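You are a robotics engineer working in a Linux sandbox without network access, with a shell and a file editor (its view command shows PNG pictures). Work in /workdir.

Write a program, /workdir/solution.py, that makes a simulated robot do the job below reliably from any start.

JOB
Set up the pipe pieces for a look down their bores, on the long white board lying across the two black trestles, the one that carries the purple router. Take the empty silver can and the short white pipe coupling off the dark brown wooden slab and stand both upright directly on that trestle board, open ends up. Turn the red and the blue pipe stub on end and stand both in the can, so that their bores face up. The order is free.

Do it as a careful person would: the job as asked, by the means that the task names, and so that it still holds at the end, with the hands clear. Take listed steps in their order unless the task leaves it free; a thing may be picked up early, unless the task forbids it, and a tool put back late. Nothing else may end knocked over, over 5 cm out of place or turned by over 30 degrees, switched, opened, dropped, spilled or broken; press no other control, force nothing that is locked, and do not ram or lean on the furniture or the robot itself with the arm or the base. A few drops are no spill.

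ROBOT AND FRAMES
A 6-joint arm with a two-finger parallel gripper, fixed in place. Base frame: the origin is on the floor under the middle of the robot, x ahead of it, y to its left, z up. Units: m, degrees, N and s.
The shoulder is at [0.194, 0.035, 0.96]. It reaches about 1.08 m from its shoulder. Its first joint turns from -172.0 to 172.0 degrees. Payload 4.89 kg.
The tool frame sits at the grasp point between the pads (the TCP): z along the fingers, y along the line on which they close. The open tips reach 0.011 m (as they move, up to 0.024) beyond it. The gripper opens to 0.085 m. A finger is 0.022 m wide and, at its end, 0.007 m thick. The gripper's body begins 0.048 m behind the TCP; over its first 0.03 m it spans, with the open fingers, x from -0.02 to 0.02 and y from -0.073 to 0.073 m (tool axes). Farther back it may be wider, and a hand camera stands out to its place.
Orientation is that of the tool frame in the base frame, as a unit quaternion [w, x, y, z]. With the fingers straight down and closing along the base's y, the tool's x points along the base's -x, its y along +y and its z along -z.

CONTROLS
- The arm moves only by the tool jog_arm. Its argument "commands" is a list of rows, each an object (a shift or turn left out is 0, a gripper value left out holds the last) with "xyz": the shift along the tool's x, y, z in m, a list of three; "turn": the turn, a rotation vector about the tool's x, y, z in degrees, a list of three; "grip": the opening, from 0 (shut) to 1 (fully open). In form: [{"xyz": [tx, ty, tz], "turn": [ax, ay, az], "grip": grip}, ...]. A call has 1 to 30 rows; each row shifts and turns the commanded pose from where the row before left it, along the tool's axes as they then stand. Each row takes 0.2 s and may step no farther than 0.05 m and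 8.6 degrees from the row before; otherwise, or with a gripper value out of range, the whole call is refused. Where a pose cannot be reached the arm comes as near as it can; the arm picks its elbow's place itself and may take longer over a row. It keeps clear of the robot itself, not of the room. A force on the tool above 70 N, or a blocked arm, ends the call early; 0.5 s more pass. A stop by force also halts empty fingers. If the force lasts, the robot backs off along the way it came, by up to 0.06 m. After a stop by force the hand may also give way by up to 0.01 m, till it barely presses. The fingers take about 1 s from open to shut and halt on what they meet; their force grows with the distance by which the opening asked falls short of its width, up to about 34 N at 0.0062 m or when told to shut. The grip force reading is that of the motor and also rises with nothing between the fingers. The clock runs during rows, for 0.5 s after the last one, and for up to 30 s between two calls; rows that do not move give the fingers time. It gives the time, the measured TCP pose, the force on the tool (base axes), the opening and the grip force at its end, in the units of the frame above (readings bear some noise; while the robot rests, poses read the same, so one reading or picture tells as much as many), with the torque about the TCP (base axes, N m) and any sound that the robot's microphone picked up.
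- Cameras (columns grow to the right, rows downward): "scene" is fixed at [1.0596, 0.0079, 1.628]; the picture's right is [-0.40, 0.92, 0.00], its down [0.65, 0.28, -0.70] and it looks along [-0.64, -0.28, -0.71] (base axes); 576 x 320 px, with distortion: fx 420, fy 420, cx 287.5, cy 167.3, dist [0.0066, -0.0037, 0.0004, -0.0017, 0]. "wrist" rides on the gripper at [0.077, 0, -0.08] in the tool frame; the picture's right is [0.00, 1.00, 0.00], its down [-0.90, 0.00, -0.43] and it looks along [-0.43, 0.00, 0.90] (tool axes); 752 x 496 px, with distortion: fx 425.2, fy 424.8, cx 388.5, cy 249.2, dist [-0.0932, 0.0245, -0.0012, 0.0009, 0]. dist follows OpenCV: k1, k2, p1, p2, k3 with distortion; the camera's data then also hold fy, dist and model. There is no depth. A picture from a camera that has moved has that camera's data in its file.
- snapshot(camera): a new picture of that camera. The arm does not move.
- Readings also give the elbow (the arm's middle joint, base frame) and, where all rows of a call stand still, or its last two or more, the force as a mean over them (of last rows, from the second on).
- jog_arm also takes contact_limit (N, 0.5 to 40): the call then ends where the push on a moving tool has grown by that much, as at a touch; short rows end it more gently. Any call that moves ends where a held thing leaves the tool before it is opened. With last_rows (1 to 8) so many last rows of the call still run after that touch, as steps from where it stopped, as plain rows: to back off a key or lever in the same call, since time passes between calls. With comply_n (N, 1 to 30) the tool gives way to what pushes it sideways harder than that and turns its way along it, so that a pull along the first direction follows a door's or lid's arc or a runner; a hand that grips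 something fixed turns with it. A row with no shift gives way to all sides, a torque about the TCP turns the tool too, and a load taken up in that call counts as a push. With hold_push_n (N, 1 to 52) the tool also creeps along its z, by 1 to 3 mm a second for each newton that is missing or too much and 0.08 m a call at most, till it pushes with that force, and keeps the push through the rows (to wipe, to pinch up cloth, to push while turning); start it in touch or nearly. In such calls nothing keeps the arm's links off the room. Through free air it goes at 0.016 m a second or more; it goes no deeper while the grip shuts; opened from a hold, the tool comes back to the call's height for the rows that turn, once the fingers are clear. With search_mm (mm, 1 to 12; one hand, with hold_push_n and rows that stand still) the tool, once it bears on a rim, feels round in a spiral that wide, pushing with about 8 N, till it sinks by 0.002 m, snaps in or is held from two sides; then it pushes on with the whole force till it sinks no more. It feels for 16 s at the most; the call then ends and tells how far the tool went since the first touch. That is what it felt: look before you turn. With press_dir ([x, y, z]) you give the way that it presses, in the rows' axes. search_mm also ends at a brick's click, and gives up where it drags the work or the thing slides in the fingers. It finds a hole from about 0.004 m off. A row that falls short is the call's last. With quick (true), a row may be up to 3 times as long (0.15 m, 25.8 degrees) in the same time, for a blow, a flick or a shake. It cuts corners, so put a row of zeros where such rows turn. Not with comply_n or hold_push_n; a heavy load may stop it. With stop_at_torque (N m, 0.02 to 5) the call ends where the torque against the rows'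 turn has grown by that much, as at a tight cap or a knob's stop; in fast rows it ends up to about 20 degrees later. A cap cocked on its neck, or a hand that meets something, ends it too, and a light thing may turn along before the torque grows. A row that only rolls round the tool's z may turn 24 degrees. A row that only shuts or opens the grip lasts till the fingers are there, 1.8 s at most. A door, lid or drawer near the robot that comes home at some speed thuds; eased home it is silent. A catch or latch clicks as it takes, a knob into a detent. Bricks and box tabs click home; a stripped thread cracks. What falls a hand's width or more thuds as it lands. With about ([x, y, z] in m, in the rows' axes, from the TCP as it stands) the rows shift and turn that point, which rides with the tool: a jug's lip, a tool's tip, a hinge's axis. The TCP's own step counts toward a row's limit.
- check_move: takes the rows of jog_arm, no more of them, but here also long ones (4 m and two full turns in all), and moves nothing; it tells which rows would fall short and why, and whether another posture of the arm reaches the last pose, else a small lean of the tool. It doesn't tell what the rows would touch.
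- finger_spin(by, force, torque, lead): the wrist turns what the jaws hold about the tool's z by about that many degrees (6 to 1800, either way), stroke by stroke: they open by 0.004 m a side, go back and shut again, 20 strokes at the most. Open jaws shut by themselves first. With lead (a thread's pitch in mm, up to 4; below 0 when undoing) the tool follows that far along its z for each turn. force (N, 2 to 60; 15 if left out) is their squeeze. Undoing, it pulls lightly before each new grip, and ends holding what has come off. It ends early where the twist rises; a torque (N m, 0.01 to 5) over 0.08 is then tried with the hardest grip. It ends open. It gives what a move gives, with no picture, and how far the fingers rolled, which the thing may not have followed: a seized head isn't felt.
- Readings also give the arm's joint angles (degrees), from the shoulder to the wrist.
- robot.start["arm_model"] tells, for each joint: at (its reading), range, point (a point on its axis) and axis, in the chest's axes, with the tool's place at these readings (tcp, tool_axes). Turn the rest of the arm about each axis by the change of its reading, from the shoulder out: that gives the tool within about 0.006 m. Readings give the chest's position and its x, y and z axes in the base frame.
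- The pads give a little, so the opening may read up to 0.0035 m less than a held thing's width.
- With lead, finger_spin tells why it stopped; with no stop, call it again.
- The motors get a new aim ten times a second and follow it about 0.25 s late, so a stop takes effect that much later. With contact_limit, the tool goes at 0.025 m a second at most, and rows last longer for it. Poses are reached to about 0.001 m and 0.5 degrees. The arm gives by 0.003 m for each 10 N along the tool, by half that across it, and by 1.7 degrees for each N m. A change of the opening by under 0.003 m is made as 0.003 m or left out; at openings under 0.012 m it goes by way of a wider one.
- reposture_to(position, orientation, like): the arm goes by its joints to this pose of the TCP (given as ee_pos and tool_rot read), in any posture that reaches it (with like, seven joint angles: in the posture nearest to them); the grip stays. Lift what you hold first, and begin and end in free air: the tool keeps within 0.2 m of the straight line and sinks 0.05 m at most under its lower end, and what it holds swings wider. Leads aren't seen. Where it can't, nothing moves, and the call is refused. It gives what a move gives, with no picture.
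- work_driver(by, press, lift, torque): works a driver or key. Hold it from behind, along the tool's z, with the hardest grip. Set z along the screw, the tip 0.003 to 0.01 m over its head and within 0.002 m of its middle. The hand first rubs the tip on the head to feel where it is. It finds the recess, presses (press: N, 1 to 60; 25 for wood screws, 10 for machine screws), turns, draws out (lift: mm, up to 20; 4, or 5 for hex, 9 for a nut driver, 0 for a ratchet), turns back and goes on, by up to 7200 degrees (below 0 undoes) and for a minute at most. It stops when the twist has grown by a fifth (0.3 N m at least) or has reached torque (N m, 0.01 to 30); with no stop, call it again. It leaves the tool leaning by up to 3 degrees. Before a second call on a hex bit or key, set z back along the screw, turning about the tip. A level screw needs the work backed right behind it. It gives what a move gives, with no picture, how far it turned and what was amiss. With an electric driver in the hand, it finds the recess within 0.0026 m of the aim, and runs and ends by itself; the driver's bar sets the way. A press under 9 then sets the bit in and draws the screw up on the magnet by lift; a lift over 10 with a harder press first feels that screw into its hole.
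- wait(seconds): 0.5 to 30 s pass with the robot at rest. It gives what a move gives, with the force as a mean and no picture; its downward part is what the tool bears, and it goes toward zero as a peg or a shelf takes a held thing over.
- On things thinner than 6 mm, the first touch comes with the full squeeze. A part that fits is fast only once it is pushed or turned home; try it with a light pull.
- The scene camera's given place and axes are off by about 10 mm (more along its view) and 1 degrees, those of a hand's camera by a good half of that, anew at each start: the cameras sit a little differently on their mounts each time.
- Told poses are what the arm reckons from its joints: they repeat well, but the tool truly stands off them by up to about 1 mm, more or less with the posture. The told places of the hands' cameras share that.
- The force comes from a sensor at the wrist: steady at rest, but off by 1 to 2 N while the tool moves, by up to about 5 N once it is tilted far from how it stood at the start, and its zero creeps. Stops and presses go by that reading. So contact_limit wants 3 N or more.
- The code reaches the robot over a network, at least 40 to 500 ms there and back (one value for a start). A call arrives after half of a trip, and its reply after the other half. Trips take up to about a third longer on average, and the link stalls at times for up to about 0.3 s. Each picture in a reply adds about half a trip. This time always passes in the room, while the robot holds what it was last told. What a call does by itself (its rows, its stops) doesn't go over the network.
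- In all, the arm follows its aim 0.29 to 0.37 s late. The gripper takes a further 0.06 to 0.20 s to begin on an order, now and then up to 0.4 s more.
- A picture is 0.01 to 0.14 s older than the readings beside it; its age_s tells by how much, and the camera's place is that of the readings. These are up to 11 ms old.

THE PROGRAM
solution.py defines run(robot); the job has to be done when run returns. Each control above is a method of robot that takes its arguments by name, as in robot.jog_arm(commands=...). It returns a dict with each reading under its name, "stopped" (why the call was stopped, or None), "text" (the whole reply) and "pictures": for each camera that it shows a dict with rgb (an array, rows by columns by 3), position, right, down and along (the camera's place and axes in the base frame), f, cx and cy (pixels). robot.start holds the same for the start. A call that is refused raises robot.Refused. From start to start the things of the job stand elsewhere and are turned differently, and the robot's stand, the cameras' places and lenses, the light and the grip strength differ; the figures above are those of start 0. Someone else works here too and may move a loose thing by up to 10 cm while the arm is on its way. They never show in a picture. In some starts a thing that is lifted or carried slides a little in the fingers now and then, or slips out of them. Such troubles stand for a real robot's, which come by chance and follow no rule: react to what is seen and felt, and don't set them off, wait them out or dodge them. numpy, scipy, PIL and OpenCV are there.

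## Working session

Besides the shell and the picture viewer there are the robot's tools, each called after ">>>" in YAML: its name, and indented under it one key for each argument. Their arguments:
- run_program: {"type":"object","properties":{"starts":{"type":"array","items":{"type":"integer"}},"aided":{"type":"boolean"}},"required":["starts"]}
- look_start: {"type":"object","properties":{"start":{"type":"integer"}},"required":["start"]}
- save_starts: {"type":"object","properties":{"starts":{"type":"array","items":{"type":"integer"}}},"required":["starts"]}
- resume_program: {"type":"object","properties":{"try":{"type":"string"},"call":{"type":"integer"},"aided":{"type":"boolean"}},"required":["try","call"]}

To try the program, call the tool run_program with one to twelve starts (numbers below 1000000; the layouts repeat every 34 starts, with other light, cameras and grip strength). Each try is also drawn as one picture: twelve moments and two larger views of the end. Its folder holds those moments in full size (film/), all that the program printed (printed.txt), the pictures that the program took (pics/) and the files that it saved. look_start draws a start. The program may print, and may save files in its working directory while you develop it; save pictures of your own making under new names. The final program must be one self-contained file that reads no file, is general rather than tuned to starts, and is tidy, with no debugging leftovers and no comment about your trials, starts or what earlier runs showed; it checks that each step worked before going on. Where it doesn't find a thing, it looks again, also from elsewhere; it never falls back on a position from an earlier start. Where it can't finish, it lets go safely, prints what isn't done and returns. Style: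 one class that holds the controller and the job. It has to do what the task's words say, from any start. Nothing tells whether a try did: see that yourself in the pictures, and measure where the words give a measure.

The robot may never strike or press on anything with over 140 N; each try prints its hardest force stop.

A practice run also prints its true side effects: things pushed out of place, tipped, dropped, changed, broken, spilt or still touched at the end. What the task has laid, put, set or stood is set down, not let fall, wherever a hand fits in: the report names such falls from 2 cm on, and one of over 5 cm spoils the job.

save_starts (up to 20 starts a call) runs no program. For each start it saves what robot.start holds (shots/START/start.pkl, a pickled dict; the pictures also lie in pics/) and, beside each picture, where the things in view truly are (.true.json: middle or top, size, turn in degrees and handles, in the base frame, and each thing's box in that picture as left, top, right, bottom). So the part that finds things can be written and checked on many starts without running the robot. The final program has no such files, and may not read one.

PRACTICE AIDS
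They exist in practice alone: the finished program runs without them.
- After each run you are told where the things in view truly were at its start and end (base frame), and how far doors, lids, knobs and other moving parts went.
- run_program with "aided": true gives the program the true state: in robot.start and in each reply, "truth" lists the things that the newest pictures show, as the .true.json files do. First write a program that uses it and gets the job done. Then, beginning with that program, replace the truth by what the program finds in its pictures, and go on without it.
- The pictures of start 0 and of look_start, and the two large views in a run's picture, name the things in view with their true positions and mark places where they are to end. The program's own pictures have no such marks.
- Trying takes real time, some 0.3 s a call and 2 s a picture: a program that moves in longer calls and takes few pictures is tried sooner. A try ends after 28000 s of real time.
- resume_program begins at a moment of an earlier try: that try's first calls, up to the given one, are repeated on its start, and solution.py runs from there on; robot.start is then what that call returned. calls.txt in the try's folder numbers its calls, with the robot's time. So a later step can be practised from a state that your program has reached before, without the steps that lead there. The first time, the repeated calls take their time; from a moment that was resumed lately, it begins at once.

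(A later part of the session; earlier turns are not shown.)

```bash
cd /workdir; sed -n 420,860p dev/main.py
```

```text
    def sample(self, view, image, points):
        """The image's values at a two-dimensional array of points; NaN out of view."""
        pixels = np.clip(self.project(view.lens, view.pose, points), -9, 9999).astype(np.float32)
        return cv2.remap(image, pixels, None, cv2.INTER_LINEAR, borderValue=(np.nan,) * 4)

    @staticmethod
    def cast(view, pixel, height):
        """The point at that height which a pixel shows."""
        ray = view.pose[:3, :3] @ np.linalg.solve(view.lens, np.r_[pixel, 1.0])
        return view.pose[:3, 3] + ray * (height - view.pose[2, 3]) / min(ray[2], -1e-3)

    @staticmethod
    def coloured(view, colour):
        hue, spread, saturation = COLOURS[colour]
        near = np.abs((view.hue - hue + 180) % 360 - 180) < spread
        return (near & (view.saturation > saturation) & (view.value > 0.1)).astype(np.float32)

    @staticmethod
    def fit_edges(images, layers, outline, guess, reaches, stiffness, weakest=0.012):
        """Fits an outline to the images' edges; gives its parameters and which points hit one.

        outline(parameters) gives pixels on it, and pixels a little farther along it, such that
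        the brighter side is on the right. layers tells the image of each point. stiffness holds
        each parameter to the guess. A point that is out of view counts as NaN.
        """
        images, fitted = np.array(images), np.array(guess, float)
        for reach in reaches:
            pixels, ahead = outline(fitted)
            along = ahead - pixels
            normal = along[:, ::-1] * [-1, 1] / (np.linalg.norm(along, axis=1)[:, None] + 1e-12)
            steps = np.arange(-reach - 1, reach + 1.1, 0.5)
            across = pixels[:, None] + normal[:, None] * steps[:, None]
            layer = np.broadcast_to(np.reshape(layers, (-1, 1)), across.shape[:2])
            profile = map_coordinates(images, [layer, across[..., 1], across[..., 0]],
                                      order=1, cval=np.nan)
            visible = np.isfinite(profile).all(axis=1)
            rise = gaussian_filter1d(np.gradient(np.nan_to_num(profile), 0.5, axis=1), 1, axis=1)
            peak, index = rise[:, 2:-2].argmax(axis=1) + 2, np.arange(len(rise))
            before, top, after = (rise[index, peak + i] for i in (-1, 0, 1))
            fine = np.clip((before - after) / np.minimum(before - 2 * top + after, -1e-9), -1, 1)
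            found = pixels + normal * (steps[peak] + 0.25 * fine)[:, None]
            used = visible & (top > weakest)

            def misses(parameters):
                return ((outline(parameters)[0] - found) * normal).sum(axis=1)

            fitted = least_squares(lambda p: np.r_[misses(p)[used], stiffness * (p - guess)], fitted,
                                   loss="cauchy", f_scale=reach / 5, x_scale=0.01, max_nfev=25).x
        return fitted, np.where(visible, used & (np.abs(misses(fitted)) < 0.9), np.nan)

    def calibrate(self, pictures):
        """Finds how the hand camera truly sits, from where the open pads stand in its pictures."""
        points, ahead = [], []
        for (start, end, count), side in product(PAD_EDGES, (1, -1)):
            edge = np.linspace(start, end, count) * [1, side, 1]
            points.append(edge)
            ahead.append(edge + side * 0.01 * (edge[-1] - edge[0]))
        points, ahead = np.vstack(points), np.vstack(ahead)
        views = [self.view_of(picture) for picture in pictures]

        def outline(error):
            camera = self.told_mount @ self.transform(error[:3], error[3:])
            return [np.tile(self.project(views[0].lens, camera, p), (len(views), 1))
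                    for p in (points, ahead)]

        pixels, farther = (p[:len(points)] for p in outline(np.zeros(6)))
        normal = self.unit(farther - pixels)[:, ::-1] * [-1, 1]
        shifts = np.array(list(product(np.arange(-0.021, 0.0211, 0.0015), repeat=3)))
        moved = self.project(views[0].lens, self.told_mount,
                             points - (shifts @ self.told_mount[:3, :3].T)[:, None])
        score = 0
        for view in views:
            shade = np.log(cv2.GaussianBlur(view.grey, (0, 0), 1.5) + 0.07)
            outside, inside = (cv2.remap(shade, np.float32(moved + side * normal), None,
                                         cv2.INTER_LINEAR) for side in (3, -3))
            score = score + np.clip(outside - inside, -0.3, 0.3).mean(axis=1)
        guess = np.r_[shifts[score.argmax()], 0, 0, 0]
        error, hits = self.fit_edges([view.grey for view in views],
                                     np.repeat(np.arange(len(views)), len(points)), outline, guess,
                                     (7, 4, 2, 2), np.array([0, 0, 0, 40, 40, 40]), weakest=0.03)
        if np.nan_to_num(hits).reshape(len(views), -1).max(axis=0).mean() < 0.7:
            return False
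        self.mount_error = self.transform(error[:3], error[3:])
        return True

    # ---------------------------------------------------------------- finding the board

    def guess_board(self, views):
        """Searches the arm's surroundings for a smooth bright strip of the board's size."""
        pitch, half = 0.01, 150
        length, width = round(BOARD_LENGTH / 2 / pitch), round(BOARD_WIDTH / 2 / pitch)
        ticks = np.arange(-half, half + 1) * pitch
        plane = np.stack(np.meshgrid(ticks, ticks) + (np.zeros((len(ticks),) * 2),), -1)
        shades = [np.log(cv2.GaussianBlur(view.rgb[..., 2], (0, 0), 1.5) + 0.07) for view in views]

        def best_at(height, angle):
            pose = self.transform(height * UP, angle * UP)
            points, score = self.placed(pose, plane), 0
            for view, shade in zip(views, shades):
                top = self.sample(view, shade, points)
                sight = points - view.pose[:3, 3]
                top[np.hypot(sight[..., 0], sight[..., 1]) > -2 * sight[..., 2]] = np.nan
                across, along = (np.roll(top, -2, axis) - np.roll(top, 2, axis) for axis in (0, 1))
                rough = np.nan_to_num(np.minimum(np.hypot(across, along), 0.15) - 0.05)
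                score = score - 1.5 / width * cv2.boxFilter(
                    rough, -1, (2 * length - 5, 2 * width - 5), normalize=False)
                for rise, axis, offset, size in ((across, 0, width, (2 * length + 1, 1)),
                                                 (along, 1, length, (1, 2 * width + 1))):
                    rise = np.nan_to_num(rise)
                    for side in (1, -1):
                        edge = cv2.boxFilter(np.clip(side * rise, -0.1, 0.3) - 0.08 * (rise != 0),
                                             -1, size, normalize=False)
                        score = score + np.roll(edge, side * offset, axis)
            aside = np.abs((points - self.joint_points[0]) @ pose[:3, 1])
            score[(self.radius_of(points) > 0.95) | (aside < BOARD_WIDTH)] = -np.inf
            best = np.unravel_index(score.argmax(), score.shape)
            return score[best], height, angle, points[best]

        if self.board is None:
            heights = self.joint_points[1, 2] - np.arange(0.05, 0.31, 0.05)
            tries = [best_at(*place) for place in product(heights, np.radians(np.arange(0, 180, 3)))]
            _, height, angle, _ = max(tries, key=lambda t: t[0])
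        else:
            height, angle = self.level, self.bearing(self.board[:3, 0])
        tries = [best_at(height + rise, angle + turn) for rise, turn in
                 product(np.arange(-0.06, 0.061, 0.015), np.radians(np.arange(-3, 3.1, 1)))]
        _, _, angle, centre = max(tries, key=lambda t: t[0])
        self.board = self.transform(centre, angle * UP)

    def fit_board(self, views):
        """Fits the board's outline in hand pictures. Tells whether enough of it was seen."""
        corners = np.array([[1, 1, 0], [1, -1, 0], [-1, -1, 0], [-1, 1, 0], [1, 1, 0]])
        corners = corners * [BOARD_LENGTH / 2, BOARD_WIDTH / 2, 0]
        sides = [np.linspace(a, b, round(np.linalg.norm(b - a) / 0.015))[1:-1]
                 for a, b in zip(corners, corners[1:])]
        points = np.vstack(sides)
        ahead = np.vstack([side + 0.01 * (side[1] - side[0]) for side in sides])

        def outline(place):
            board = self.transform(place[:3], place[3] * UP)
            return [np.vstack([self.project(v.lens, v.pose, self.placed(board, p)) for v in views])
                    for p in (points, ahead)]

        images = [np.where(self.past_hand(view), view.rgb[..., 2], np.nan) for view in views]
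        place, hits = self.fit_edges(images, np.repeat(np.arange(len(views)), len(points)), outline,
                                     np.r_[self.board[:3, 3], self.bearing(self.board[:3, 0])],
                                     (30, 15, 6, 3), np.full(4, 20))
        self.board = self.transform(place[:3], place[3] * UP)
        return np.nansum(hits) > max(60, 0.35 * np.isfinite(hits).sum())

    def past_hand(self, view):
        """Mask of the pixels that look over the finger tips or between them."""
        pad, tip = view.opening / 2 - 0.003, self.tip_reach(view.opening) + 0.003
        corners = np.array([[0.013, -pad, tip], [0.013, pad, tip], [-0.011, -pad, tip], [-0.011, pad, tip]])
        columns, rows = self.project(view.lens, self.told_mount @ self.mount_error, corners).T
        row, column = np.indices(view.grey.shape)
        return (row < rows.min()) | ((column > columns[::2].max()) & (column < columns[1::2].min()))

    def board_grid(self, pitch, height, border=0.0):
        along = np.arange(-BOARD_LENGTH / 2 - border, BOARD_LENGTH / 2 + border + 1e-6, pitch)
        across = np.arange(-BOARD_WIDTH / 2 - border, BOARD_WIDTH / 2 + border + 1e-6, pitch)
        along, across = np.meshgrid(along, across)
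        return self.placed(self.board, np.stack([along, across, np.full_like(along, height)], -1))

    def balance_white(self, views):
        points = self.board_grid(0.01, 0, border=-0.02)
        colours = np.vstack([self.sample(view, view.rgb, points).reshape(-1, 3) for view in views])
        self.white = self.white * np.nanmedian(colours, axis=0)

    def clear_map(self):
        self.cells = self.board_grid(CELL, 0.012)
        self.bare = np.zeros(self.cells.shape[:2], bool)
        self.gap = np.zeros(self.bare.shape, np.float32)
        self.slope = np.full(self.bare.shape, np.inf)

    def hidden_by(self, view, centre, radius, top):
        """Mask of the pixels that an upright cylinder covers."""
        ring = centre * [1, 1, 0] + radius * self.heading(np.linspace(0, 2 * np.pi, 24))
        hull = self.project(view.lens, view.pose, np.vstack([ring + self.level * UP, ring + top * UP]))
        mask = np.zeros(view.grey.shape, np.uint8)
        if np.abs(hull).max() < 1e4:
            cv2.fillConvexPoly(mask, cv2.convexHull(hull.astype(np.int32)), 1)
        return mask > 0

    def update_map(self, view):
        """Notes which cells show bare board; the slab and other low things do not."""
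        usable = self.past_hand(view)
        for centre, radius, top in self.tall_things().values():
            usable &= ~self.hidden_by(view, centre, radius + 0.004, top + 0.004)
        rgb = self.sample(view, np.where(usable[..., None], view.rgb, np.nan), self.cells)
        sight = self.cells - view.pose[:3, 3]
        slope = np.linalg.norm(sight[..., :2], axis=-1) / np.maximum(-sight[..., 2], 1e-3)
        seen = np.isfinite(rgb[..., 0]) & (slope < np.clip(self.slope, 0.7, 1.5))
        if seen.sum() < 100:
            return
        rgb = np.nan_to_num(rgb, nan=1.0)
        value = rgb.max(axis=2) + 1e-3
        saturation = 1 - rgb.min(axis=2) / value
        value /= max(np.percentile(value[seen], 80), 0.7)
        other = (saturation > 0.3) | ((saturation > 0.15) & (value < 0.62)) | (value < 0.3)
        other &= self.edge_distance(self.cells) > 0.006 + 0.012 * slope
        self.bare[seen], self.slope[seen] = ~other[seen], slope[seen]
        for stub in self.lying.values():
            ends = self.along_stub(stub, np.array([0, STUB_LENGTH]))
            self.bare |= self.segment_distance(self.cells, *ends) < 0.018
        blocked = cv2.morphologyEx(np.uint8(~self.bare), cv2.MORPH_OPEN, np.ones((3, 3), np.uint8))
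        self.gap = CELL * cv2.distanceTransform(1 - blocked, cv2.DIST_L2, cv2.DIST_MASK_PRECISE)

    # ---------------------------------------------------------------- finding the things

    def find_router(self, view):
        count, _, stats, centres = cv2.connectedComponentsWithStats(np.uint8(self.coloured(view, "purple")))
        for blob in sorted(range(1, count), key=lambda i: -stats[i, cv2.CC_STAT_AREA])[:2]:
            point = self.cast(view, centres[blob], self.level + ROUTER_WAIST)
            scale = np.linalg.norm(point - view.pose[:3, 3]) / view.lens[0, 0]
            if stats[blob, cv2.CC_STAT_AREA] * scale ** 2 > 0.001 and self.edge_distance(point) > 0:
                return point
        return None

    def fit_rim(self, view, name, guess, stiffness):
        """Fits a tube's upper rim; gives its middle and the share of it that was seen."""
        tube = TUBES[name]
        angles = np.linspace(0, 2 * np.pi, 60, endpoint=False)
        circles = [(tube.bore, 0.01)] + [(tube.radius - 0.0004, -0.01)] * (name == "coupling")
        points = np.vstack([radius * self.heading(angles) for radius, _ in circles])
        ahead = np.vstack([radius * self.heading(angles + turn) for radius, turn in circles])

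        def outline(centre):
            return [self.project(view.lens, view.pose, centre + p) for p in (points, ahead)]

        centre, hits = self.fit_edges([view.grey], 0, outline, guess, (6, 3, 2),
                                      np.array([0, 0, stiffness]), weakest=0.008)
        return centre, np.nan_to_num(hits).mean()

    def find_rim(self, view, name, height=None):
        """Middle of the upper rim of a tube on the board or the slab, or at that height; or None."""
        tube, pitch = TUBES[name], 0.00125
        ticks = np.arange(-36, 37) * pitch
        x, y = np.meshgrid(ticks, ticks)
        radius = np.hypot(x, y) + 1e-9
        ring = np.exp(-0.5 * ((radius - tube.bore) / pitch) ** 2)
        if name == "coupling":
            ring -= 0.6 * np.exp(-0.5 * ((radius - tube.radius) / pitch) ** 2)
        ring /= np.abs(ring).sum()
        best, best_share = None, 0.6
        heights = tube.height + np.linspace(0, SLAB_HEIGHT, 3) if height is None else [height - self.level]
        for above in heights:
            points = self.board_grid(pitch, above, border=0.04)
            top = cv2.GaussianBlur(self.sample(view, np.log(view.grey + 0.1), points), (0, 0), 0.6)
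            down, right = np.nan_to_num(np.gradient(top))
            size = np.hypot(right, down) + 0.02
            score = sum(cv2.filter2D(slope / size, -1, np.float32(ring * way / radius))
                        for slope, way in ((right, x), (down, y)))
            if score.max() < 0.2:
                continue
            guess = points[np.unravel_index(score.argmax(), score.shape)]
            rim, share = self.fit_rim(view, name, guess, 0 if height is None else 1e4)
            if share > best_share and -0.012 < rim[2] - tube.height - self.level < SLAB_HEIGHT + 0.012:
                best, best_share = rim, share
        return best

    def stub_axes(self, view, ends, axes, distances):
        """Points along stubs, with the directions across them and toward the camera there."""
        spine = ends[..., None, :] + distances[:, None] * axes[..., None, :]
        across = self.unit(np.cross(view.pose[:3, 3] - spine, axes[..., None, :]))
        return spine, across, np.cross(axes[..., None, :], across)

    def match_stub(self, view, colour, ends, axes):
        """For each place of a stub, how well the colours on and beside it agree with a stub's."""
        distance, side = (a.ravel() for a in np.meshgrid(np.arange(-0.0095, 0.15, 0.004),
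                                                         (-1.35, -0.6, 0, 0.6, 1.35)))
        radius = np.where(distance < PIPE_END, PIPE_RADIUS, BRASS_RADIUS)
        radius[(distance > NUT_START) & (distance < NUT_END)] = STUB_RADIUS
        on = (np.abs(side) < 1) & (distance > 0) & (distance < STUB_LENGTH)
        pipe = on & (distance < PIPE_END) & ((distance < RING_START) | (distance > RING_END))
        brass = on & (distance > PIPE_END)
        spine, across, facing = self.stub_axes(view, ends, axes, distance)
        points = spine + radius[:, None] * (side[:, None] * across + facing * np.sqrt(
            np.maximum(1 - side[:, None] ** 2, 0)))
        score = 0
        for name, part in ((colour, pipe), ("brass", brass)):
            seen = np.nan_to_num(self.sample(view, self.coloured(view, name), points))
            score = score + (seen[:, part].sum(axis=1) - seen[:, ~part].sum(axis=1)) / part.sum() / 2
        return score

    def fit_stub(self, view, colour, guess, stiffness, pivot=STUB_LENGTH / 2):
        """Fits a stub's outline; gives its frame and the share of the outline that was seen.

        stiffness holds the three shifts of the pivot and the two turns about it to the guess.
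        """
        red, green, blue = cv2.split(view.rgb)
        pipe = red - green if colour == "red" else blue - red
        images = [np.maximum(tint, 0) / (view.value + 0.5) for tint in (pipe, green - blue)]
        sides = [(s, PIPE_RADIUS, 0) for s in np.linspace(0.005, RING_START - 0.005, 12)]
        sides += [(s, BRASS_RADIUS, 1) for s in (0.09, 0.094, 0.098, 0.102, 0.134)]
        sides += [(s, STUB_RADIUS, 1) for s in (0.117, 0.121)]
        steps = [(0, PIPE_RADIUS, 0, -1), (RING_START, STUB_RADIUS, 0, 1),
                 (RING_END, STUB_RADIUS, 0, -1), (STUB_LENGTH + 0.0006, BRASS_RADIUS + 0.0006, 1, 1)]
        side_at, side_radius, side_layer, side_way = np.array(
            [row + (way,) for row in sides for way in (1, -1)]).T
        step_at, step_radius, step_layer, step_way, step_off = np.array(
            [row + (off,) for row in steps for off in (-0.3, -0.1, 0.1, 0.3)]).T
        is_end = (step_at < RING_START) | (step_at > RING_END)

        def frame_at(change):
            middle = self.transform([0, 0, pivot])
            return guess @ middle @ self.transform(change[:3], np.r_[change[3:], 0]) @ np.linalg.inv(middle)

        def outline(change):
            stub = frame_at(change)
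            end, axis = stub[:3, 3], stub[:3, 2]
            spine, across, _ = self.stub_axes(view, end, axis, side_at)
            flank = spine + (side_way * side_radius)[:, None] * across
            flank_ahead = flank + 1e-4 * side_way[:, None] * axis
            spine, across, facing = self.stub_axes(view, end, axis, step_at)
            shows_face = step_way * ((view.pose[:3, 3] - spine) @ axis) > 0
            height = np.where(is_end, np.where(shows_face, -1, 1) * (step_radius - 0.0008),
                              step_radius - 0.0008 * shows_face)
            step = spine + (step_off * step_radius)[:, None] * across + height[:, None] * facing
            step_ahead = step - 1e-4 * step_way[:, None] * across
            return [self.project(view.lens, view.pose, np.vstack(p))
                    for p in ((flank, step), (flank_ahead, step_ahead))]

        change, hits = self.fit_edges(images, np.r_[side_layer, step_layer], outline, np.zeros(5),
                                      (7, 4, 3), np.array(stiffness), weakest=0.008)
        return frame_at(change), np.nan_to_num(hits).mean()

    def find_lying_stub(self, view, colour):
        """Frame of a stub that lies on the board or on something low, or None."""
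        mask = self.coloured(view, colour)
        if "can" in self.rims:
            mask[self.hidden_by(view, *self.tall_things()["can"])] = 0
        points = self.board_grid(CELL, STUB_RADIUS, border=0.07)
        top = np.uint8(np.nan_to_num(self.sample(view, mask, points)) > 0.5)
        top = cv2.morphologyEx(top, cv2.MORPH_CLOSE, np.ones((7, 7), np.uint8))
        count, labels, stats, _ = cv2.connectedComponentsWithStats(top)
        for blob in sorted(range(1, count), key=lambda i: -stats[i, cv2.CC_STAT_AREA])[:3]:
            if not 0.0005 < stats[blob, cv2.CC_STAT_AREA] * CELL ** 2 < 0.004:
                continue
            patch = points[labels == blob]
            centre = patch.mean(axis=0)
            angle = self.bearing(np.linalg.svd(patch - centre, full_matrices=False)[2][0])
            sight = (view.pose[:3, 3] - centre) / (view.pose[2, 3] - centre[2])
            back, turn, flip, rise = np.array(list(product(
                np.arange(0.025, 0.057, 0.002), np.radians(np.arange(-4, 4.1, 2)), (0, np.pi),
                (0, SLAB_HEIGHT / 2, SLAB_HEIGHT)))).T
            axes = self.heading(angle + turn + flip)
            ends = centre + rise[:, None] * sight - back[:, None] * axes
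            score = self.match_stub(view, colour, ends, axes) - 0.5 * rise
            best = score.argmax()
            if score[best] < 0.55:
                continue
            stub, share = self.fit_stub(view, colour, self.frame(ends[best], -UP, axes[best]),
                                        (20, 0, 0, 0, 2))
            heights = self.along_stub(stub, np.array([0, STUB_LENGTH]))[:, 2] - self.level - STUB_RADIUS
            if heights.max() < 0.006 + 0.03 * (view.pose[2, 3] - self.level):
                flat = self.frame(centre - back[best] * axes[best], -UP, axes[best])
                stub, share = self.fit_stub(view, colour, flat, (1e4, 0, 0, 0, 1e3))
            spine = self.along_stub(stub, np.linspace(-0.008, STUB_LENGTH + 0.008, 12))
            if share > 0.5 and (self.sample(view, np.float32(self.past_hand(view)), spine[None]) > 0).all():
                return stub
        return None

    def measure_held(self, view, colour):
        """Finds how the stub sits in the fingers now."""
        stub = self.pose @ self.held
        slide, sink, turn = np.array(list(product(
            np.arange(-0.012, 0.025, 0.002), np.arange(-0.009, 0.0091, 0.003),
            np.radians(np.arange(-45, 46, 3))))).T
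        axes = np.cos(turn)[:, None] * stub[:3, 2] + np.sin(turn)[:, None] * stub[:3, 0]
        grip = (np.array([0, 0, self.tip_reach(0.016)]) - self.held[:3, 3]) @ self.held[:3, 2]
        ends = (self.along_stub(stub, grip) + sink[:, None] * stub[:3, 0]
                + (slide - grip)[:, None] * axes)
        score = self.match_stub(view, colour, ends, axes) - 0.1 * np.abs(turn) - 2 * np.abs(sink)
        best = score.argmax()
        fits = [self.fit_stub(view, colour, guess, (600, 100, 0, 10, 25), grip)
                for guess in (stub, self.frame(ends[best], stub[:3, 0], axes[best]))]
        stub, share = fits[int(fits[1][1] > fits[0][1] + 0.04)]
        if score[best] < 0.35 or share < 0.35:
            raise RuntimeError(f"the {colour} stub is not seen in the hand")
        self.held = np.linalg.inv(self.pose) @ stub

    def find_standing_stub(self, view, colour):
        """Where the top of a stub stands in the can, from the can's axis, or None."""
        pitch = 0.0005
        ticks = np.arange(-100, 101) * pitch
        offsets = np.stack(np.meshgrid(ticks, ticks) + (np.zeros((len(ticks),) * 2),), -1)
        height = CAN_FLOOR + STUB_LENGTH - TUBES["can"].height
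        points = self.rims["can"] + height * UP + offsets
        mask = self.coloured(view, colour)
        radius = np.linalg.norm(offsets, axis=-1)
        near = radius[76:125, 76:125]
        disc, halo = np.float32(near < 0.0065), np.float32((near > 0.0085) & (near < 0.012))
        bright = np.nan_to_num(self.sample(view, mask * view.value, points))
        filled = cv2.filter2D(np.nan_to_num(self.sample(view, mask, points)), -1, disc / disc.sum())
        score = cv2.filter2D(bright, -1, disc / disc.sum() - 0.7 * halo / halo.sum())
        score[(filled < 0.75) | (radius > TUBES["can"].radius)] = 0
        return offsets[np.unravel_index(score.argmax(), score.shape)] if score.max() > 0.08 else None

    def note_things(self, view):
        """Notes the things that a picture shows, and gives their names."""
        seen = set()
        router = self.find_router(view)
        if router is not None:
            self.router = router
        for name in TUBES:
            rim = self.find_rim(view, name)
            if rim is not None:
                self.rims[name] = self.places[name] = rim
                seen.add(name)
        for colour in STUBS:
            stub = self.find_lying_stub(view, colour) if colour != self.holding else None
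            if stub is not None:
                self.lying[colour] = stub
                self.places[colour] = self.along_stub(stub, STUB_LENGTH / 2)
                self.standing.pop(colour, None)
                seen.add(colour)
        if "can" in seen and self.unit(view.pose[:3, 3] - self.rims["can"])[2] > 0.85:
            for colour in set(STUBS) - set(self.lying) - {self.holding}:
                self.standing.pop(colour, None)
                top = self.find_standing_stub(view, colour)
                if top is not None:
                    self.standing[colour], self.places[colour] = top, self.rims["can"]
                    seen.add(colour)
        return seen

    def observe(self):
        """Takes a picture and notes all that it shows; gives it and the names of the things seen."""
        view = self.see()
        seen = self.note_things(view)
        if self.holding is None:
            self.update_map(view)
        return view, seen

    # ---------------------------------------------------------------- looking around

    def aim(self, point, height, turn):
        """Points the hand camera at a point from that high. Tells whether the arm got there."""
        for slant, share in product((90, 105, 120, 135), (1.0, 0.88)):
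            pose = self.slanted(point, -self.heading(self.outward(point) + turn), slant)
            sight = pose[:3, :3] @ [-0.28, 0, 0.96]
```

```bash
cd /workdir; sed -n 860,1320p dev/main.py; cat dev/trace.py
```

```text
            sight = pose[:3, :3] @ [-0.28, 0, 0.96]
            pose[:3, 3] += share * height * sight / sight[2] - pose[:3, :3] @ self.told_mount[:3, 3]
            way = self.route(pose) if self.clearance(pose, FULL_OPENING) > 0.04 else None
            if way is not None:
                self.follow(way)
                return True
        return False

    def stations(self):
        """Points to look at to see all of the board, from the nearer end on."""
        points = self.placed(self.board, np.outer((-0.57, -0.19, 0.19, 0.57), (1, 0, 0)))
        distances = np.linalg.norm(points - self.pose[:3, 3], axis=1)
        return points if distances[0] < distances[-1] else points[::-1]

    def survey(self):
        """Finds the board with the router, tunes the hand camera and maps what is on the board."""
        self.set_opening(FULL_OPENING)
        pictures = list(self.robot.start["pictures"].values())
        self.guess_board([self.view_of(picture) for picture in pictures])
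        for turn in LOOK_TURNS * 2:
            self.clear_map()
            guess = self.board[:3, 3]
            new = [self.snapshot() for point in self.stations() if self.aim(point, SURVEY_HEIGHT, turn)]
            pictures += new
            if new and self.map_board(new, guess):
                return
            self.board = None
            self.guess_board([self.view_of(picture) for picture in pictures[-8:]])
        raise RuntimeError("the board with the router is not found")

    def map_board(self, pictures, guess):
        """Tells whether the pictures, taken for that guess of the board's middle, were enough."""
        self.balance_white([self.view_of(picture) for picture in pictures])
        if not self.calibrate(pictures):
            return False
        views = [self.view_of(picture, self.mount_error) for picture in pictures]
        self.guess_board(views)
        if np.linalg.norm(self.board[:3, 3] - guess) > 0.15 or not self.fit_board(views):
            return False
        self.clear_map()
        for view in views:
            self.note_things(view)
        for view in views:
            self.update_map(view)
        return self.router is not None

    def find(self, name, turn=0.0):
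        """Looks for a thing where it last was, then from other sides, then all along the board."""
        def seen_at(point, height, side):
            return self.aim(point, height, side) and name in self.observe()[1]

        def seen_closely(sides):
            return name in self.places and any(
                seen_at(self.places[name], LOOK_HEIGHT, side) for side in sides)

        sides = sorted(LOOK_TURNS, key=lambda side: abs(side - turn))
        if seen_closely(sides):
            return
        self.lying.pop(name, None)
        for point in self.stations():
            if seen_at(point, SURVEY_HEIGHT, turn) and seen_closely(sides):
                return
        raise RuntimeError("it is not found")

    # ---------------------------------------------------------------- taking and letting go

    def has_hold(self):
        width = self.reading["width"]
        if self.holding in TUBES:
            return -0.007 < width - 2 * TUBES[self.holding].radius < 0.004
        return self.holding is not None and 0.011 < width < 0.027

    def check_hold(self):
        if not self.has_hold():
            raise RuntimeError("it is not between the fingers")

    def take(self, name, opening):
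        """Shuts the fingers on a thing."""
        self.set_opening(opening)
        self.holding, self.taken_at = name, self.pose
        self.rims.pop(name, None)
        self.lying.pop(name, None)
        self.check_hold()

    def release(self, opening):
        self.set_opening(opening)
        self.holding = self.held = None

    def let_go(self):
        """After a trouble: sets down what is still held, and takes the open hand up and clear."""
        self.reading = self.robot.wait(seconds=1.0)
        name = self.holding
        if self.has_hold():
            try:
                if name in TUBES:
                    self.carry_tube(name, self.taken_at)
                else:
                    self.lay_down(name)
            except (RuntimeError, self.robot.Refused):
                self.reading = self.robot.wait(seconds=1.0)
                if self.has_hold():
                    self.glide(self.shifted(self.pose, (self.level - self.pose[2, 3]) * UP), 0.004, touch=4)
        if self.holding is not None:
            self.places[name] = np.r_[self.pose[:2, 3], self.level + SLAB_HEIGHT]
            self.release(FULL_OPENING if name in TUBES else RELEASE_OPENING)
        height = self.level + TUBES["can"].height + 0.1 - self.pose[2, 3]
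        if height > 0:
            self.rise(height)

    # ---------------------------------------------------------------- can and coupling

    def tube_grasp(self, name, turn):
        depth = 0.008 if name == "can" and self.standing else TUBES[name].grip_depth
        return self.slanted(self.rims[name] - depth * UP, -self.heading(turn), 90)

    def can_is_handy(self, rim):
        """Tells whether the hand has room to stand a stub in a can at that place."""
        pose = self.stub_grasp(self.stub_in_can(rim, 0, 0, 0, 0), END_GRIP)
        return min(self.clearance(p, RELEASE_OPENING, "can") for p in (pose, self.before_can(pose))) > 0.02

    def carry_poses(self, name, grasp, goal):
        """Tool poses just over the slab's height, from over a grasp to over the goal."""
        height = goal[2, 3] + SLAB_HEIGHT + 0.01
        return [self.shifted(goal, np.r_[point - goal[:2, 3], height - goal[2, 3]])
                for point in np.linspace(grasp[:2, 3], goal[:2, 3], 10)]

    def tube_goal(self, name, grasp):
        """Tool pose that stands a tube on a free part of the board, out of the stubs' way."""
        tube, rim = TUBES[name], self.rims[name]
        spots = self.board_grid(0.01, 0).reshape(-1, 3)
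        room = np.minimum(self.room(spots, name), self.edge_distance(spots)) - tube.radius
        score = np.minimum(room, 0.045) - 0.25 * np.linalg.norm((spots - rim)[:, :2], axis=1)
        score += 0.3 * self.edge_distance(spots) * (name == "can")
        for stub in self.lying.values():
            ends = self.along_stub(stub, np.array([-0.08, STUB_LENGTH]))
            score += 0.3 * np.minimum(self.segment_distance(spots, *ends), 0.12)
        for index in [i for i in np.argsort(-score) if room[i] > 0.015]:
            goal = self.shifted(grasp, spots[index] + tube.height * UP - rim)
            way = self.carry_poses(name, grasp, goal)
            feet = np.array([pose[:3, 3] for pose in way]) + rim - grasp[:3, 3] - tube.height * UP
            beside = self.room_from_tall(feet, name) - tube.radius
            if (beside.min() > min(0.02, beside[0] - 0.001)
                    and (name != "can" or self.can_is_handy(spots[index] + tube.height * UP))
                    and all(self.clearance(pose, FULL_OPENING, name) > 0.008 for pose in way[2:] + [goal])):
                return goal
        raise RuntimeError("there is no free place for it on the board")

    def carry_tube(self, name, goal):
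        """Carries the held tube low to the goal, sets it down there and lets go."""
        way = self.carry_poses(name, self.pose, goal)
        self.glide(way[0], 0.005)
        self.check_hold()
        self.glide(way[-1], 0.015)
        self.check_hold()
        self.feel_down(goal)
        self.release(FULL_OPENING)
        self.rims[name] = self.places[name] = self.pose[:3, 3] + TUBES[name].grip_depth * UP
        self.rise(HOVER + 0.02, 0.01)

    def move_tube(self, name):
        def merit(turn):
            grasp = self.tube_grasp(name, self.outward(self.rims[name]) + turn)
            room = min(self.clearance(self.shifted(grasp, height * UP), FULL_OPENING, name)
                       for height in (0, HOVER))
            return min(room, 0.025) - 0.003 * abs(turn)

        self.set_opening(FULL_OPENING)
        for _ in range(3):
            turn = self.outward(self.rims[name]) + max(np.radians(np.arange(-135, 136, 15)), key=merit)
            planned = self.tube_grasp(name, turn)
            self.travel(self.shifted(planned, (HOVER + 0.005) * UP), descent=0.03)
            if name not in self.observe()[1]:
                raise RuntimeError("it is no longer where it was")
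            grasp = self.tube_grasp(name, turn)
            if np.linalg.norm(grasp[:3, 3] - planned[:3, 3]) < 0.006:
                break
        if self.clearance(grasp, FULL_OPENING, name) < 0:
            raise RuntimeError("the hand has no room beside it")
        goal = self.tube_goal(name, grasp)
        self.touches += 1
        self.glide(self.shifted(grasp, (HOVER - 0.01) * UP), 0.005)
        if self.glide(grasp, 0.004, touch=4):
            raise RuntimeError("a finger met something on the way down")
        self.take(name, 2 * TUBES[name].radius - 0.012)
        self.carry_tube(name, goal)

    # ---------------------------------------------------------------- the stubs

    def stub_grasp(self, stub, grip):
        distance, slant, way = grip
        depth = STUB_RADIUS - 0.0015 - 0.011 * np.cos(np.radians(slant))
        tips = self.along_stub(stub, distance) + depth * stub[:3, 0]
        pose = self.slanted(tips, way * stub[:3, 2], slant, up=-stub[:3, 0])
        return self.shifted(pose, -self.tip_reach(2 * PIPE_RADIUS) * pose[:3, 2])

    def grasp_room(self, grasp, opening, skip=None):
        return min(self.clearance(self.shifted(grasp, height * UP), opening, skip)
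                   for height in (0, HOVER + 0.01))

    def choose_grip(self, colour):
        """Grip and opening for a lying stub: the end grip if the hand can get there."""
        def room(choice):
            return self.grasp_room(self.stub_grasp(self.lying[colour], choice[0]), choice[1], colour)

        for grips, least in (([END_GRIP], 0.004), (OTHER_GRIPS, 0.0)):
            best = max(product(grips, STUB_OPENINGS), key=lambda choice: min(room(choice), 0.008))
            if room(best) > least:
                return best
        raise RuntimeError("the hand cannot get at it")

    def take_stub(self, colour):
        """Takes a stub up and brings it over the middle of the board. Gives the grip used."""
        for _ in range(3):
            grip, opening = self.choose_grip(colour)
            planned = self.stub_grasp(self.lying[colour], grip)
            self.set_opening(opening)
            self.travel(self.shifted(planned, HOVER * UP), descent=0.06)
            view, seen = self.observe()
            stub = self.lying[colour]
            if colour not in seen and self.match_stub(view, colour, stub[None, :3, 3], stub[None, :3, 2]) < 0.3:
                raise RuntimeError("it is no longer where it was")
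            grasp = self.stub_grasp(stub, grip)
            if np.abs(grasp - planned)[:3].dot((0.05, 0.05, 0.05, 1)).max() < 0.01:
                break
        if self.grasp_room(grasp, opening, colour) < -0.001:
            raise RuntimeError("the hand has no room beside it")
        self.touches += 1
        self.glide(self.shifted(grasp, 0.035 * UP), 0.008)
        height = self.feel_down(grasp)
        if height > 0.004:
            raise RuntimeError("a finger met something on the way down")
        self.glide(self.shifted(grasp, max(height + 0.002, -0.001) * UP))
        self.held = np.linalg.inv(self.pose) @ stub
        self.take(colour, 0.0)
        self.rise(HOVER + 0.01, 0.01)
        self.check_hold()
        aside = self.on_board(self.along_stub(stub, 0.6 * STUB_LENGTH))[1]
        inward = self.shifted(self.pose, -aside * self.board[:3, 1])
        if abs(aside) > 0.04 and self.clearance(inward, 2 * PIPE_RADIUS) > 0.02:
            self.follow(self.route(inward) or [])
        return grip

    def lay_down(self, colour):
        """Lays the held stub on a free place where the end grip can get at it."""
        now = self.pose @ self.held
        middles = self.board_grid(0.03, STUB_RADIUS, border=-0.09).reshape(-1, 1, 3)
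        axes = self.heading(np.radians(np.arange(0, 360, 15)))
        spines = middles[:, :, None] + np.linspace(-0.1, 0.08, 10)[:, None] * axes[:, None]
        room = np.minimum(self.room(spines), self.edge_distance(spines)).min(axis=-1)
        way = np.linalg.norm(middles - self.along_stub(now, STUB_LENGTH / 2), axis=-1)
        score = np.minimum(room, 0.055) - 0.05 * way + 0.003 * axes @ now[:3, 2]
        for index in [i for i in np.argsort(-score, axis=None) if room.flat[i] > 0.025]:
            middle, axis = middles[index // len(axes), 0], axes[index % len(axes)]
            stubs = [self.frame(middle - STUB_LENGTH / 2 * line, -UP, line)
                     for line in self.heading(self.bearing(axis) + np.array([0, 0.25, -0.25]))]
            pose = stubs[0] @ np.linalg.inv(self.held)
            grasps = [pose] + [self.stub_grasp(stub, END_GRIP) for stub in stubs]
            if all(self.grasp_room(grasp, STUB_OPENINGS[0]) > 0.012 for grasp in grasps):
                break
        else:
            raise RuntimeError("there is no free place for it on the board")
        self.travel(self.shifted(pose, HOVER * UP))
        self.check_hold()
        self.feel_down(pose, beyond=0.015)
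        self.release(STUB_OPENINGS[1])
        self.lying[colour], self.places[colour] = stubs[0], middle
        self.rise(HOVER + 0.02, 0.015)

    def stub_in_can(self, rim, turn, ahead, aside, lean):
        """Frame of a stub on the can's floor, for a hand that comes from the robot's side."""
        way = self.heading(self.outward(rim) + turn)
        foot = rim + (CAN_FLOOR - TUBES["can"].height) * UP + ahead * way + aside * np.cross(UP, way)
        axis = np.cos(lean) * UP + np.sin(lean) * way
        return self.frame(foot + STUB_LENGTH * axis, way, -axis)

    def over_can(self, pose):
        """From a tool pose that stands a stub in the can, the one that holds it clear over it."""
        return self.shifted(pose, (TUBES["can"].height + 0.012 + 0.025 * bool(self.standing)) * UP)

    def before_can(self, pose):
        """Likewise, the pose from which the hand camera sees both the stub and the can."""
        return self.shifted(self.over_can(pose), -0.06 * self.heading(self.bearing(pose[:3, 2])))

    def room_in_can(self, points):
        """Each point's distance from the can's wall and from the stubs that stand in it."""
        can, offsets = TUBES["can"], points - self.rims["can"]
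        radius = np.linalg.norm(offsets[..., :2], axis=-1)
        beside = np.maximum(np.maximum(can.bore - radius, radius - can.radius), 0)
        room = np.hypot(beside, np.maximum(offsets[..., 2], 0))
        for colour, top in self.standing.items():
            foot = self.feet.get(colour, -0.7 * top) + (CAN_FLOOR - can.height) * UP
            top = top + (CAN_FLOOR - can.height + STUB_LENGTH - PIPE_RADIUS) * UP
            room = np.minimum(room, self.segment_distance(offsets, foot, top) - NUT_REACH)
        return room

    def choose_place_in_can(self, refused):
        """Turn, offsets and lean for the held stub: with room all the way down, and far ahead."""
        spine = self.along_stub(self.held, np.array([0.02, 0.045, 0.07, 0.095, 0.119, 0.135]))
        radii = (PIPE_RADIUS, PIPE_RADIUS, STUB_RADIUS, BRASS_RADIUS, NUT_REACH, BRASS_RADIUS)
        balls = np.vstack([self.hand_balls(RELEASE_OPENING), np.c_[spine, radii]])
        heights = np.arange(0, 0.13, 0.015)[:, None, None] * UP

        def tool(place):
            return self.stub_in_can(self.rims["can"], *place) @ np.linalg.inv(self.held)

        def merit(place):
            turn, ahead, aside, lean = place
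            room = (self.room_in_can(self.placed(tool(place), balls[:, :3]) + heights) - balls[:, 3]).min()
            again = sum(abs(turn - other[0]) < 0.5 for other in refused)
            if self.standing:
                return min(room, 0.007) - 0.001 * abs(turn) - 0.01 * lean - 0.004 * again
            return min(room, 0.005) - 0.002 * abs(turn) + 0.2 * (ahead - abs(aside)) - 0.004 * again

        places = product(np.arange(-4, 5) * 0.35, np.arange(-0.016, 0.0201, 0.004),
                         (0, 0.007, -0.007, 0.014, -0.014), (0.035, 0.085))
        for place in sorted(places, key=merit, reverse=True)[:150]:
            poses = tool(place), self.before_can(tool(place))
            if min(self.clearance(pose, RELEASE_OPENING, "can") for pose in poses) > 0.01:
                return place
        raise RuntimeError("the hand has no room at the can")

    def line_up(self, colour, refused):
        """Brings the held stub over its place in the can; gives that place and the tool's pose there."""
        def tool():
            return self.stub_in_can(self.rims["can"], *place) @ np.linalg.inv(self.held)

        for _ in range(3):
            place, before = self.choose_place_in_can(refused), self.rims["can"]
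            self.travel(self.before_can(tool()))
            self.check_hold()
            view = self.see()
            self.measure_held(view, colour)
            rim = self.find_rim(view, "can", height=before[2])
            if rim is None:
                self.find("can")
            elif np.linalg.norm(rim - before) > 0.004:
                self.rims["can"] = self.places["can"] = rim
            else:
                break
        else:
            raise RuntimeError("the can does not stay in view")
        for _ in range(3):
            place = self.choose_place_in_can(refused)
            self.travel(self.over_can(tool()))
            foot = self.along_stub(self.held, STUB_LENGTH)
            self.measure_held(self.see(), colour)
            if np.linalg.norm(self.along_stub(self.held, STUB_LENGTH) - foot) < 0.004:
                break
        return place, tool()

    def stand_in_can(self, colour):
        """Turns the held stub on end, lowers it to the can's floor and lets go."""
        self.measure_held(self.see(), colour)
        refused = []
        for _ in range(4):
            place, goal = self.line_up(colour, refused)
            self.glide(self.over_can(goal), 0.005)
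            try:
                if self.feel_down(goal) < 0.01:
                    break
            finally:
                self.check_hold()
            refused.append(place)
            self.glide(self.over_can(goal), 0.008)
        else:
            raise RuntimeError("it does not go down to the can's floor")
        foot = self.along_stub(self.pose @ self.held, STUB_LENGTH)
        self.feet[colour], self.places[colour] = (foot - self.rims["can"]) * [1, 1, 0], self.rims["can"]
        self.release(RELEASE_OPENING)
        self.glide(self.shifted(self.pose, 0.02 * UP - 0.03 * self.pose[:3, 2]), 0.005)
        self.rise(0.05)

    def move_stub(self, colour):
        if self.take_stub(colour) == END_GRIP:
            self.stand_in_can(colour)
        else:
            self.lay_down(colour)

    # ---------------------------------------------------------------- the job

    def in_place(self, name, turn):
        """Looks whether a thing stands where it is to stand."""
        self.find(name, turn)
        if name in STUBS:
            return name in self.standing
        rim, tube = self.rims[name], TUBES[name]
        foot = rim - tube.height * UP
        return (abs(foot[2] - self.level) < 0.008
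                and min(self.edge_distance(foot), self.room(foot[None], name)[0]) > tube.radius
                and (name != "can" or bool(self.standing) or self.can_is_handy(rim)))

    def settle(self, name, first_side):
        """Works on a thing till a look shows it in its place. Tells whether that came about."""
        side = first_side
        for attempts_left in range(ATTEMPTS, -1, -1):
            try:
                if self.in_place(name, LOOK_TURNS[side % len(LOOK_TURNS)]):
                    return True
                if attempts_left:
                    (self.move_tube if name in TUBES else self.move_stub)(name)
            except (RuntimeError, self.robot.Refused) as trouble:
                print(f"{name}: {trouble}")
                self.let_go()
                side += 1
        return False

    def run(self):
        """Goes over all things until a round finds nothing left to do to them."""
        missing = {*TUBES, *STUBS}
        try:
            self.survey()
            for round_number in range(3):
                touches = self.touches
                for name in (*TUBES, *STUBS):
                    missing.add(name)
                    if (name in TUBES or "can" not in missing) and self.settle(name, round_number):
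                        missing.remove(name)
                if self.touches == touches:
                    break
        except (RuntimeError, self.robot.Refused) as trouble:
            print(f"Stopped: {trouble}")
        for name in sorted(missing):
            print(f"Not done: the {name} does not stand on the board." if name in TUBES
                  else f"Not done: the {name} stub does not stand in the can.")
        if not missing:
            print("Done: can and coupling stand on the board, and both stubs stand in the can.")


def run(robot):
    PipeJob(robot).run()


import pickle as _pickle
_T = open("trace.txt", "w")
_LOG = []


def _f(x):
    if isinstance(x, np.ndarray):
        return str((x[:3, 3] if x.shape == (4, 4) else x).round(4).tolist())
    if isinstance(x, (tuple, list)):
        return "(" + ",".join(map(_f, x)) + ")"
    if isinstance(x, SimpleNamespace):
        return "view"
    return "%.4f" % x if isinstance(x, float) else str(x)[:60]


def _wrap(name):
    inner = getattr(PipeJob, name)

    def call(self, *a, **k):
        if name in ("move_tube", "move_stub", "lay_down", "stand_in_can", "let_go", "carry_tube"):
            print(self.reading["time"], ">>", name, _f(a), file=_T, flush=True)
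        try:
            r = inner(self, *a, **k)
        except Exception as e:
            print(self.reading["time"], "!!", name, repr(e), _f(self.pose), self.reading["width"], self.reading["force"], file=_T, flush=True)
            raise
        extra = ""
        if name == "snapshot":
            _LOG.append(dict(pic=r, r={k: v for k, v in self.reading.items() if k != "pictures"},
                             state={k: _pickle.loads(_pickle.dumps(v)) for k, v in vars(self).items() if k not in ("robot", "reading", "cells", "gap", "slope")}))
            return r
        if name == "note_things":
            extra = f"#{len(_LOG) - 1} " + " ".join(n + _f(self.standing.get(n, self.places[n])) for n in sorted(r)); r_ = ""
        if name == "measure_held":
            extra = f"#{len(_LOG) - 1} top {_f(self.held)} axis {_f(self.held[:3, 2])}"
        if name in ("take", "release"):
            extra = f"w {self.reading['width']} at {_f(self.pose)}"
        if name == "map_board":
            extra = f"{_f(self.board)} mount {_f(self.mount_error)} router {_f(self.router)}"; a = ()
        print(self.reading["time"], name, _f(a), "" if name == "note_things" else _f(r), extra, file=_T, flush=True)
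        return r
    setattr(PipeJob, name, call)


for _n in ("snapshot note_things measure_held take release map_board move_tube move_stub lay_down stand_in_can let_go "
           "carry_tube feel_down choose_grip choose_place_in_can in_place").split():
    _wrap(_n)


def run(robot):
    try:
        PipeJob(robot).run()
    finally:
        _pickle.dump(_LOG, open("log.pkl", "wb"))
```

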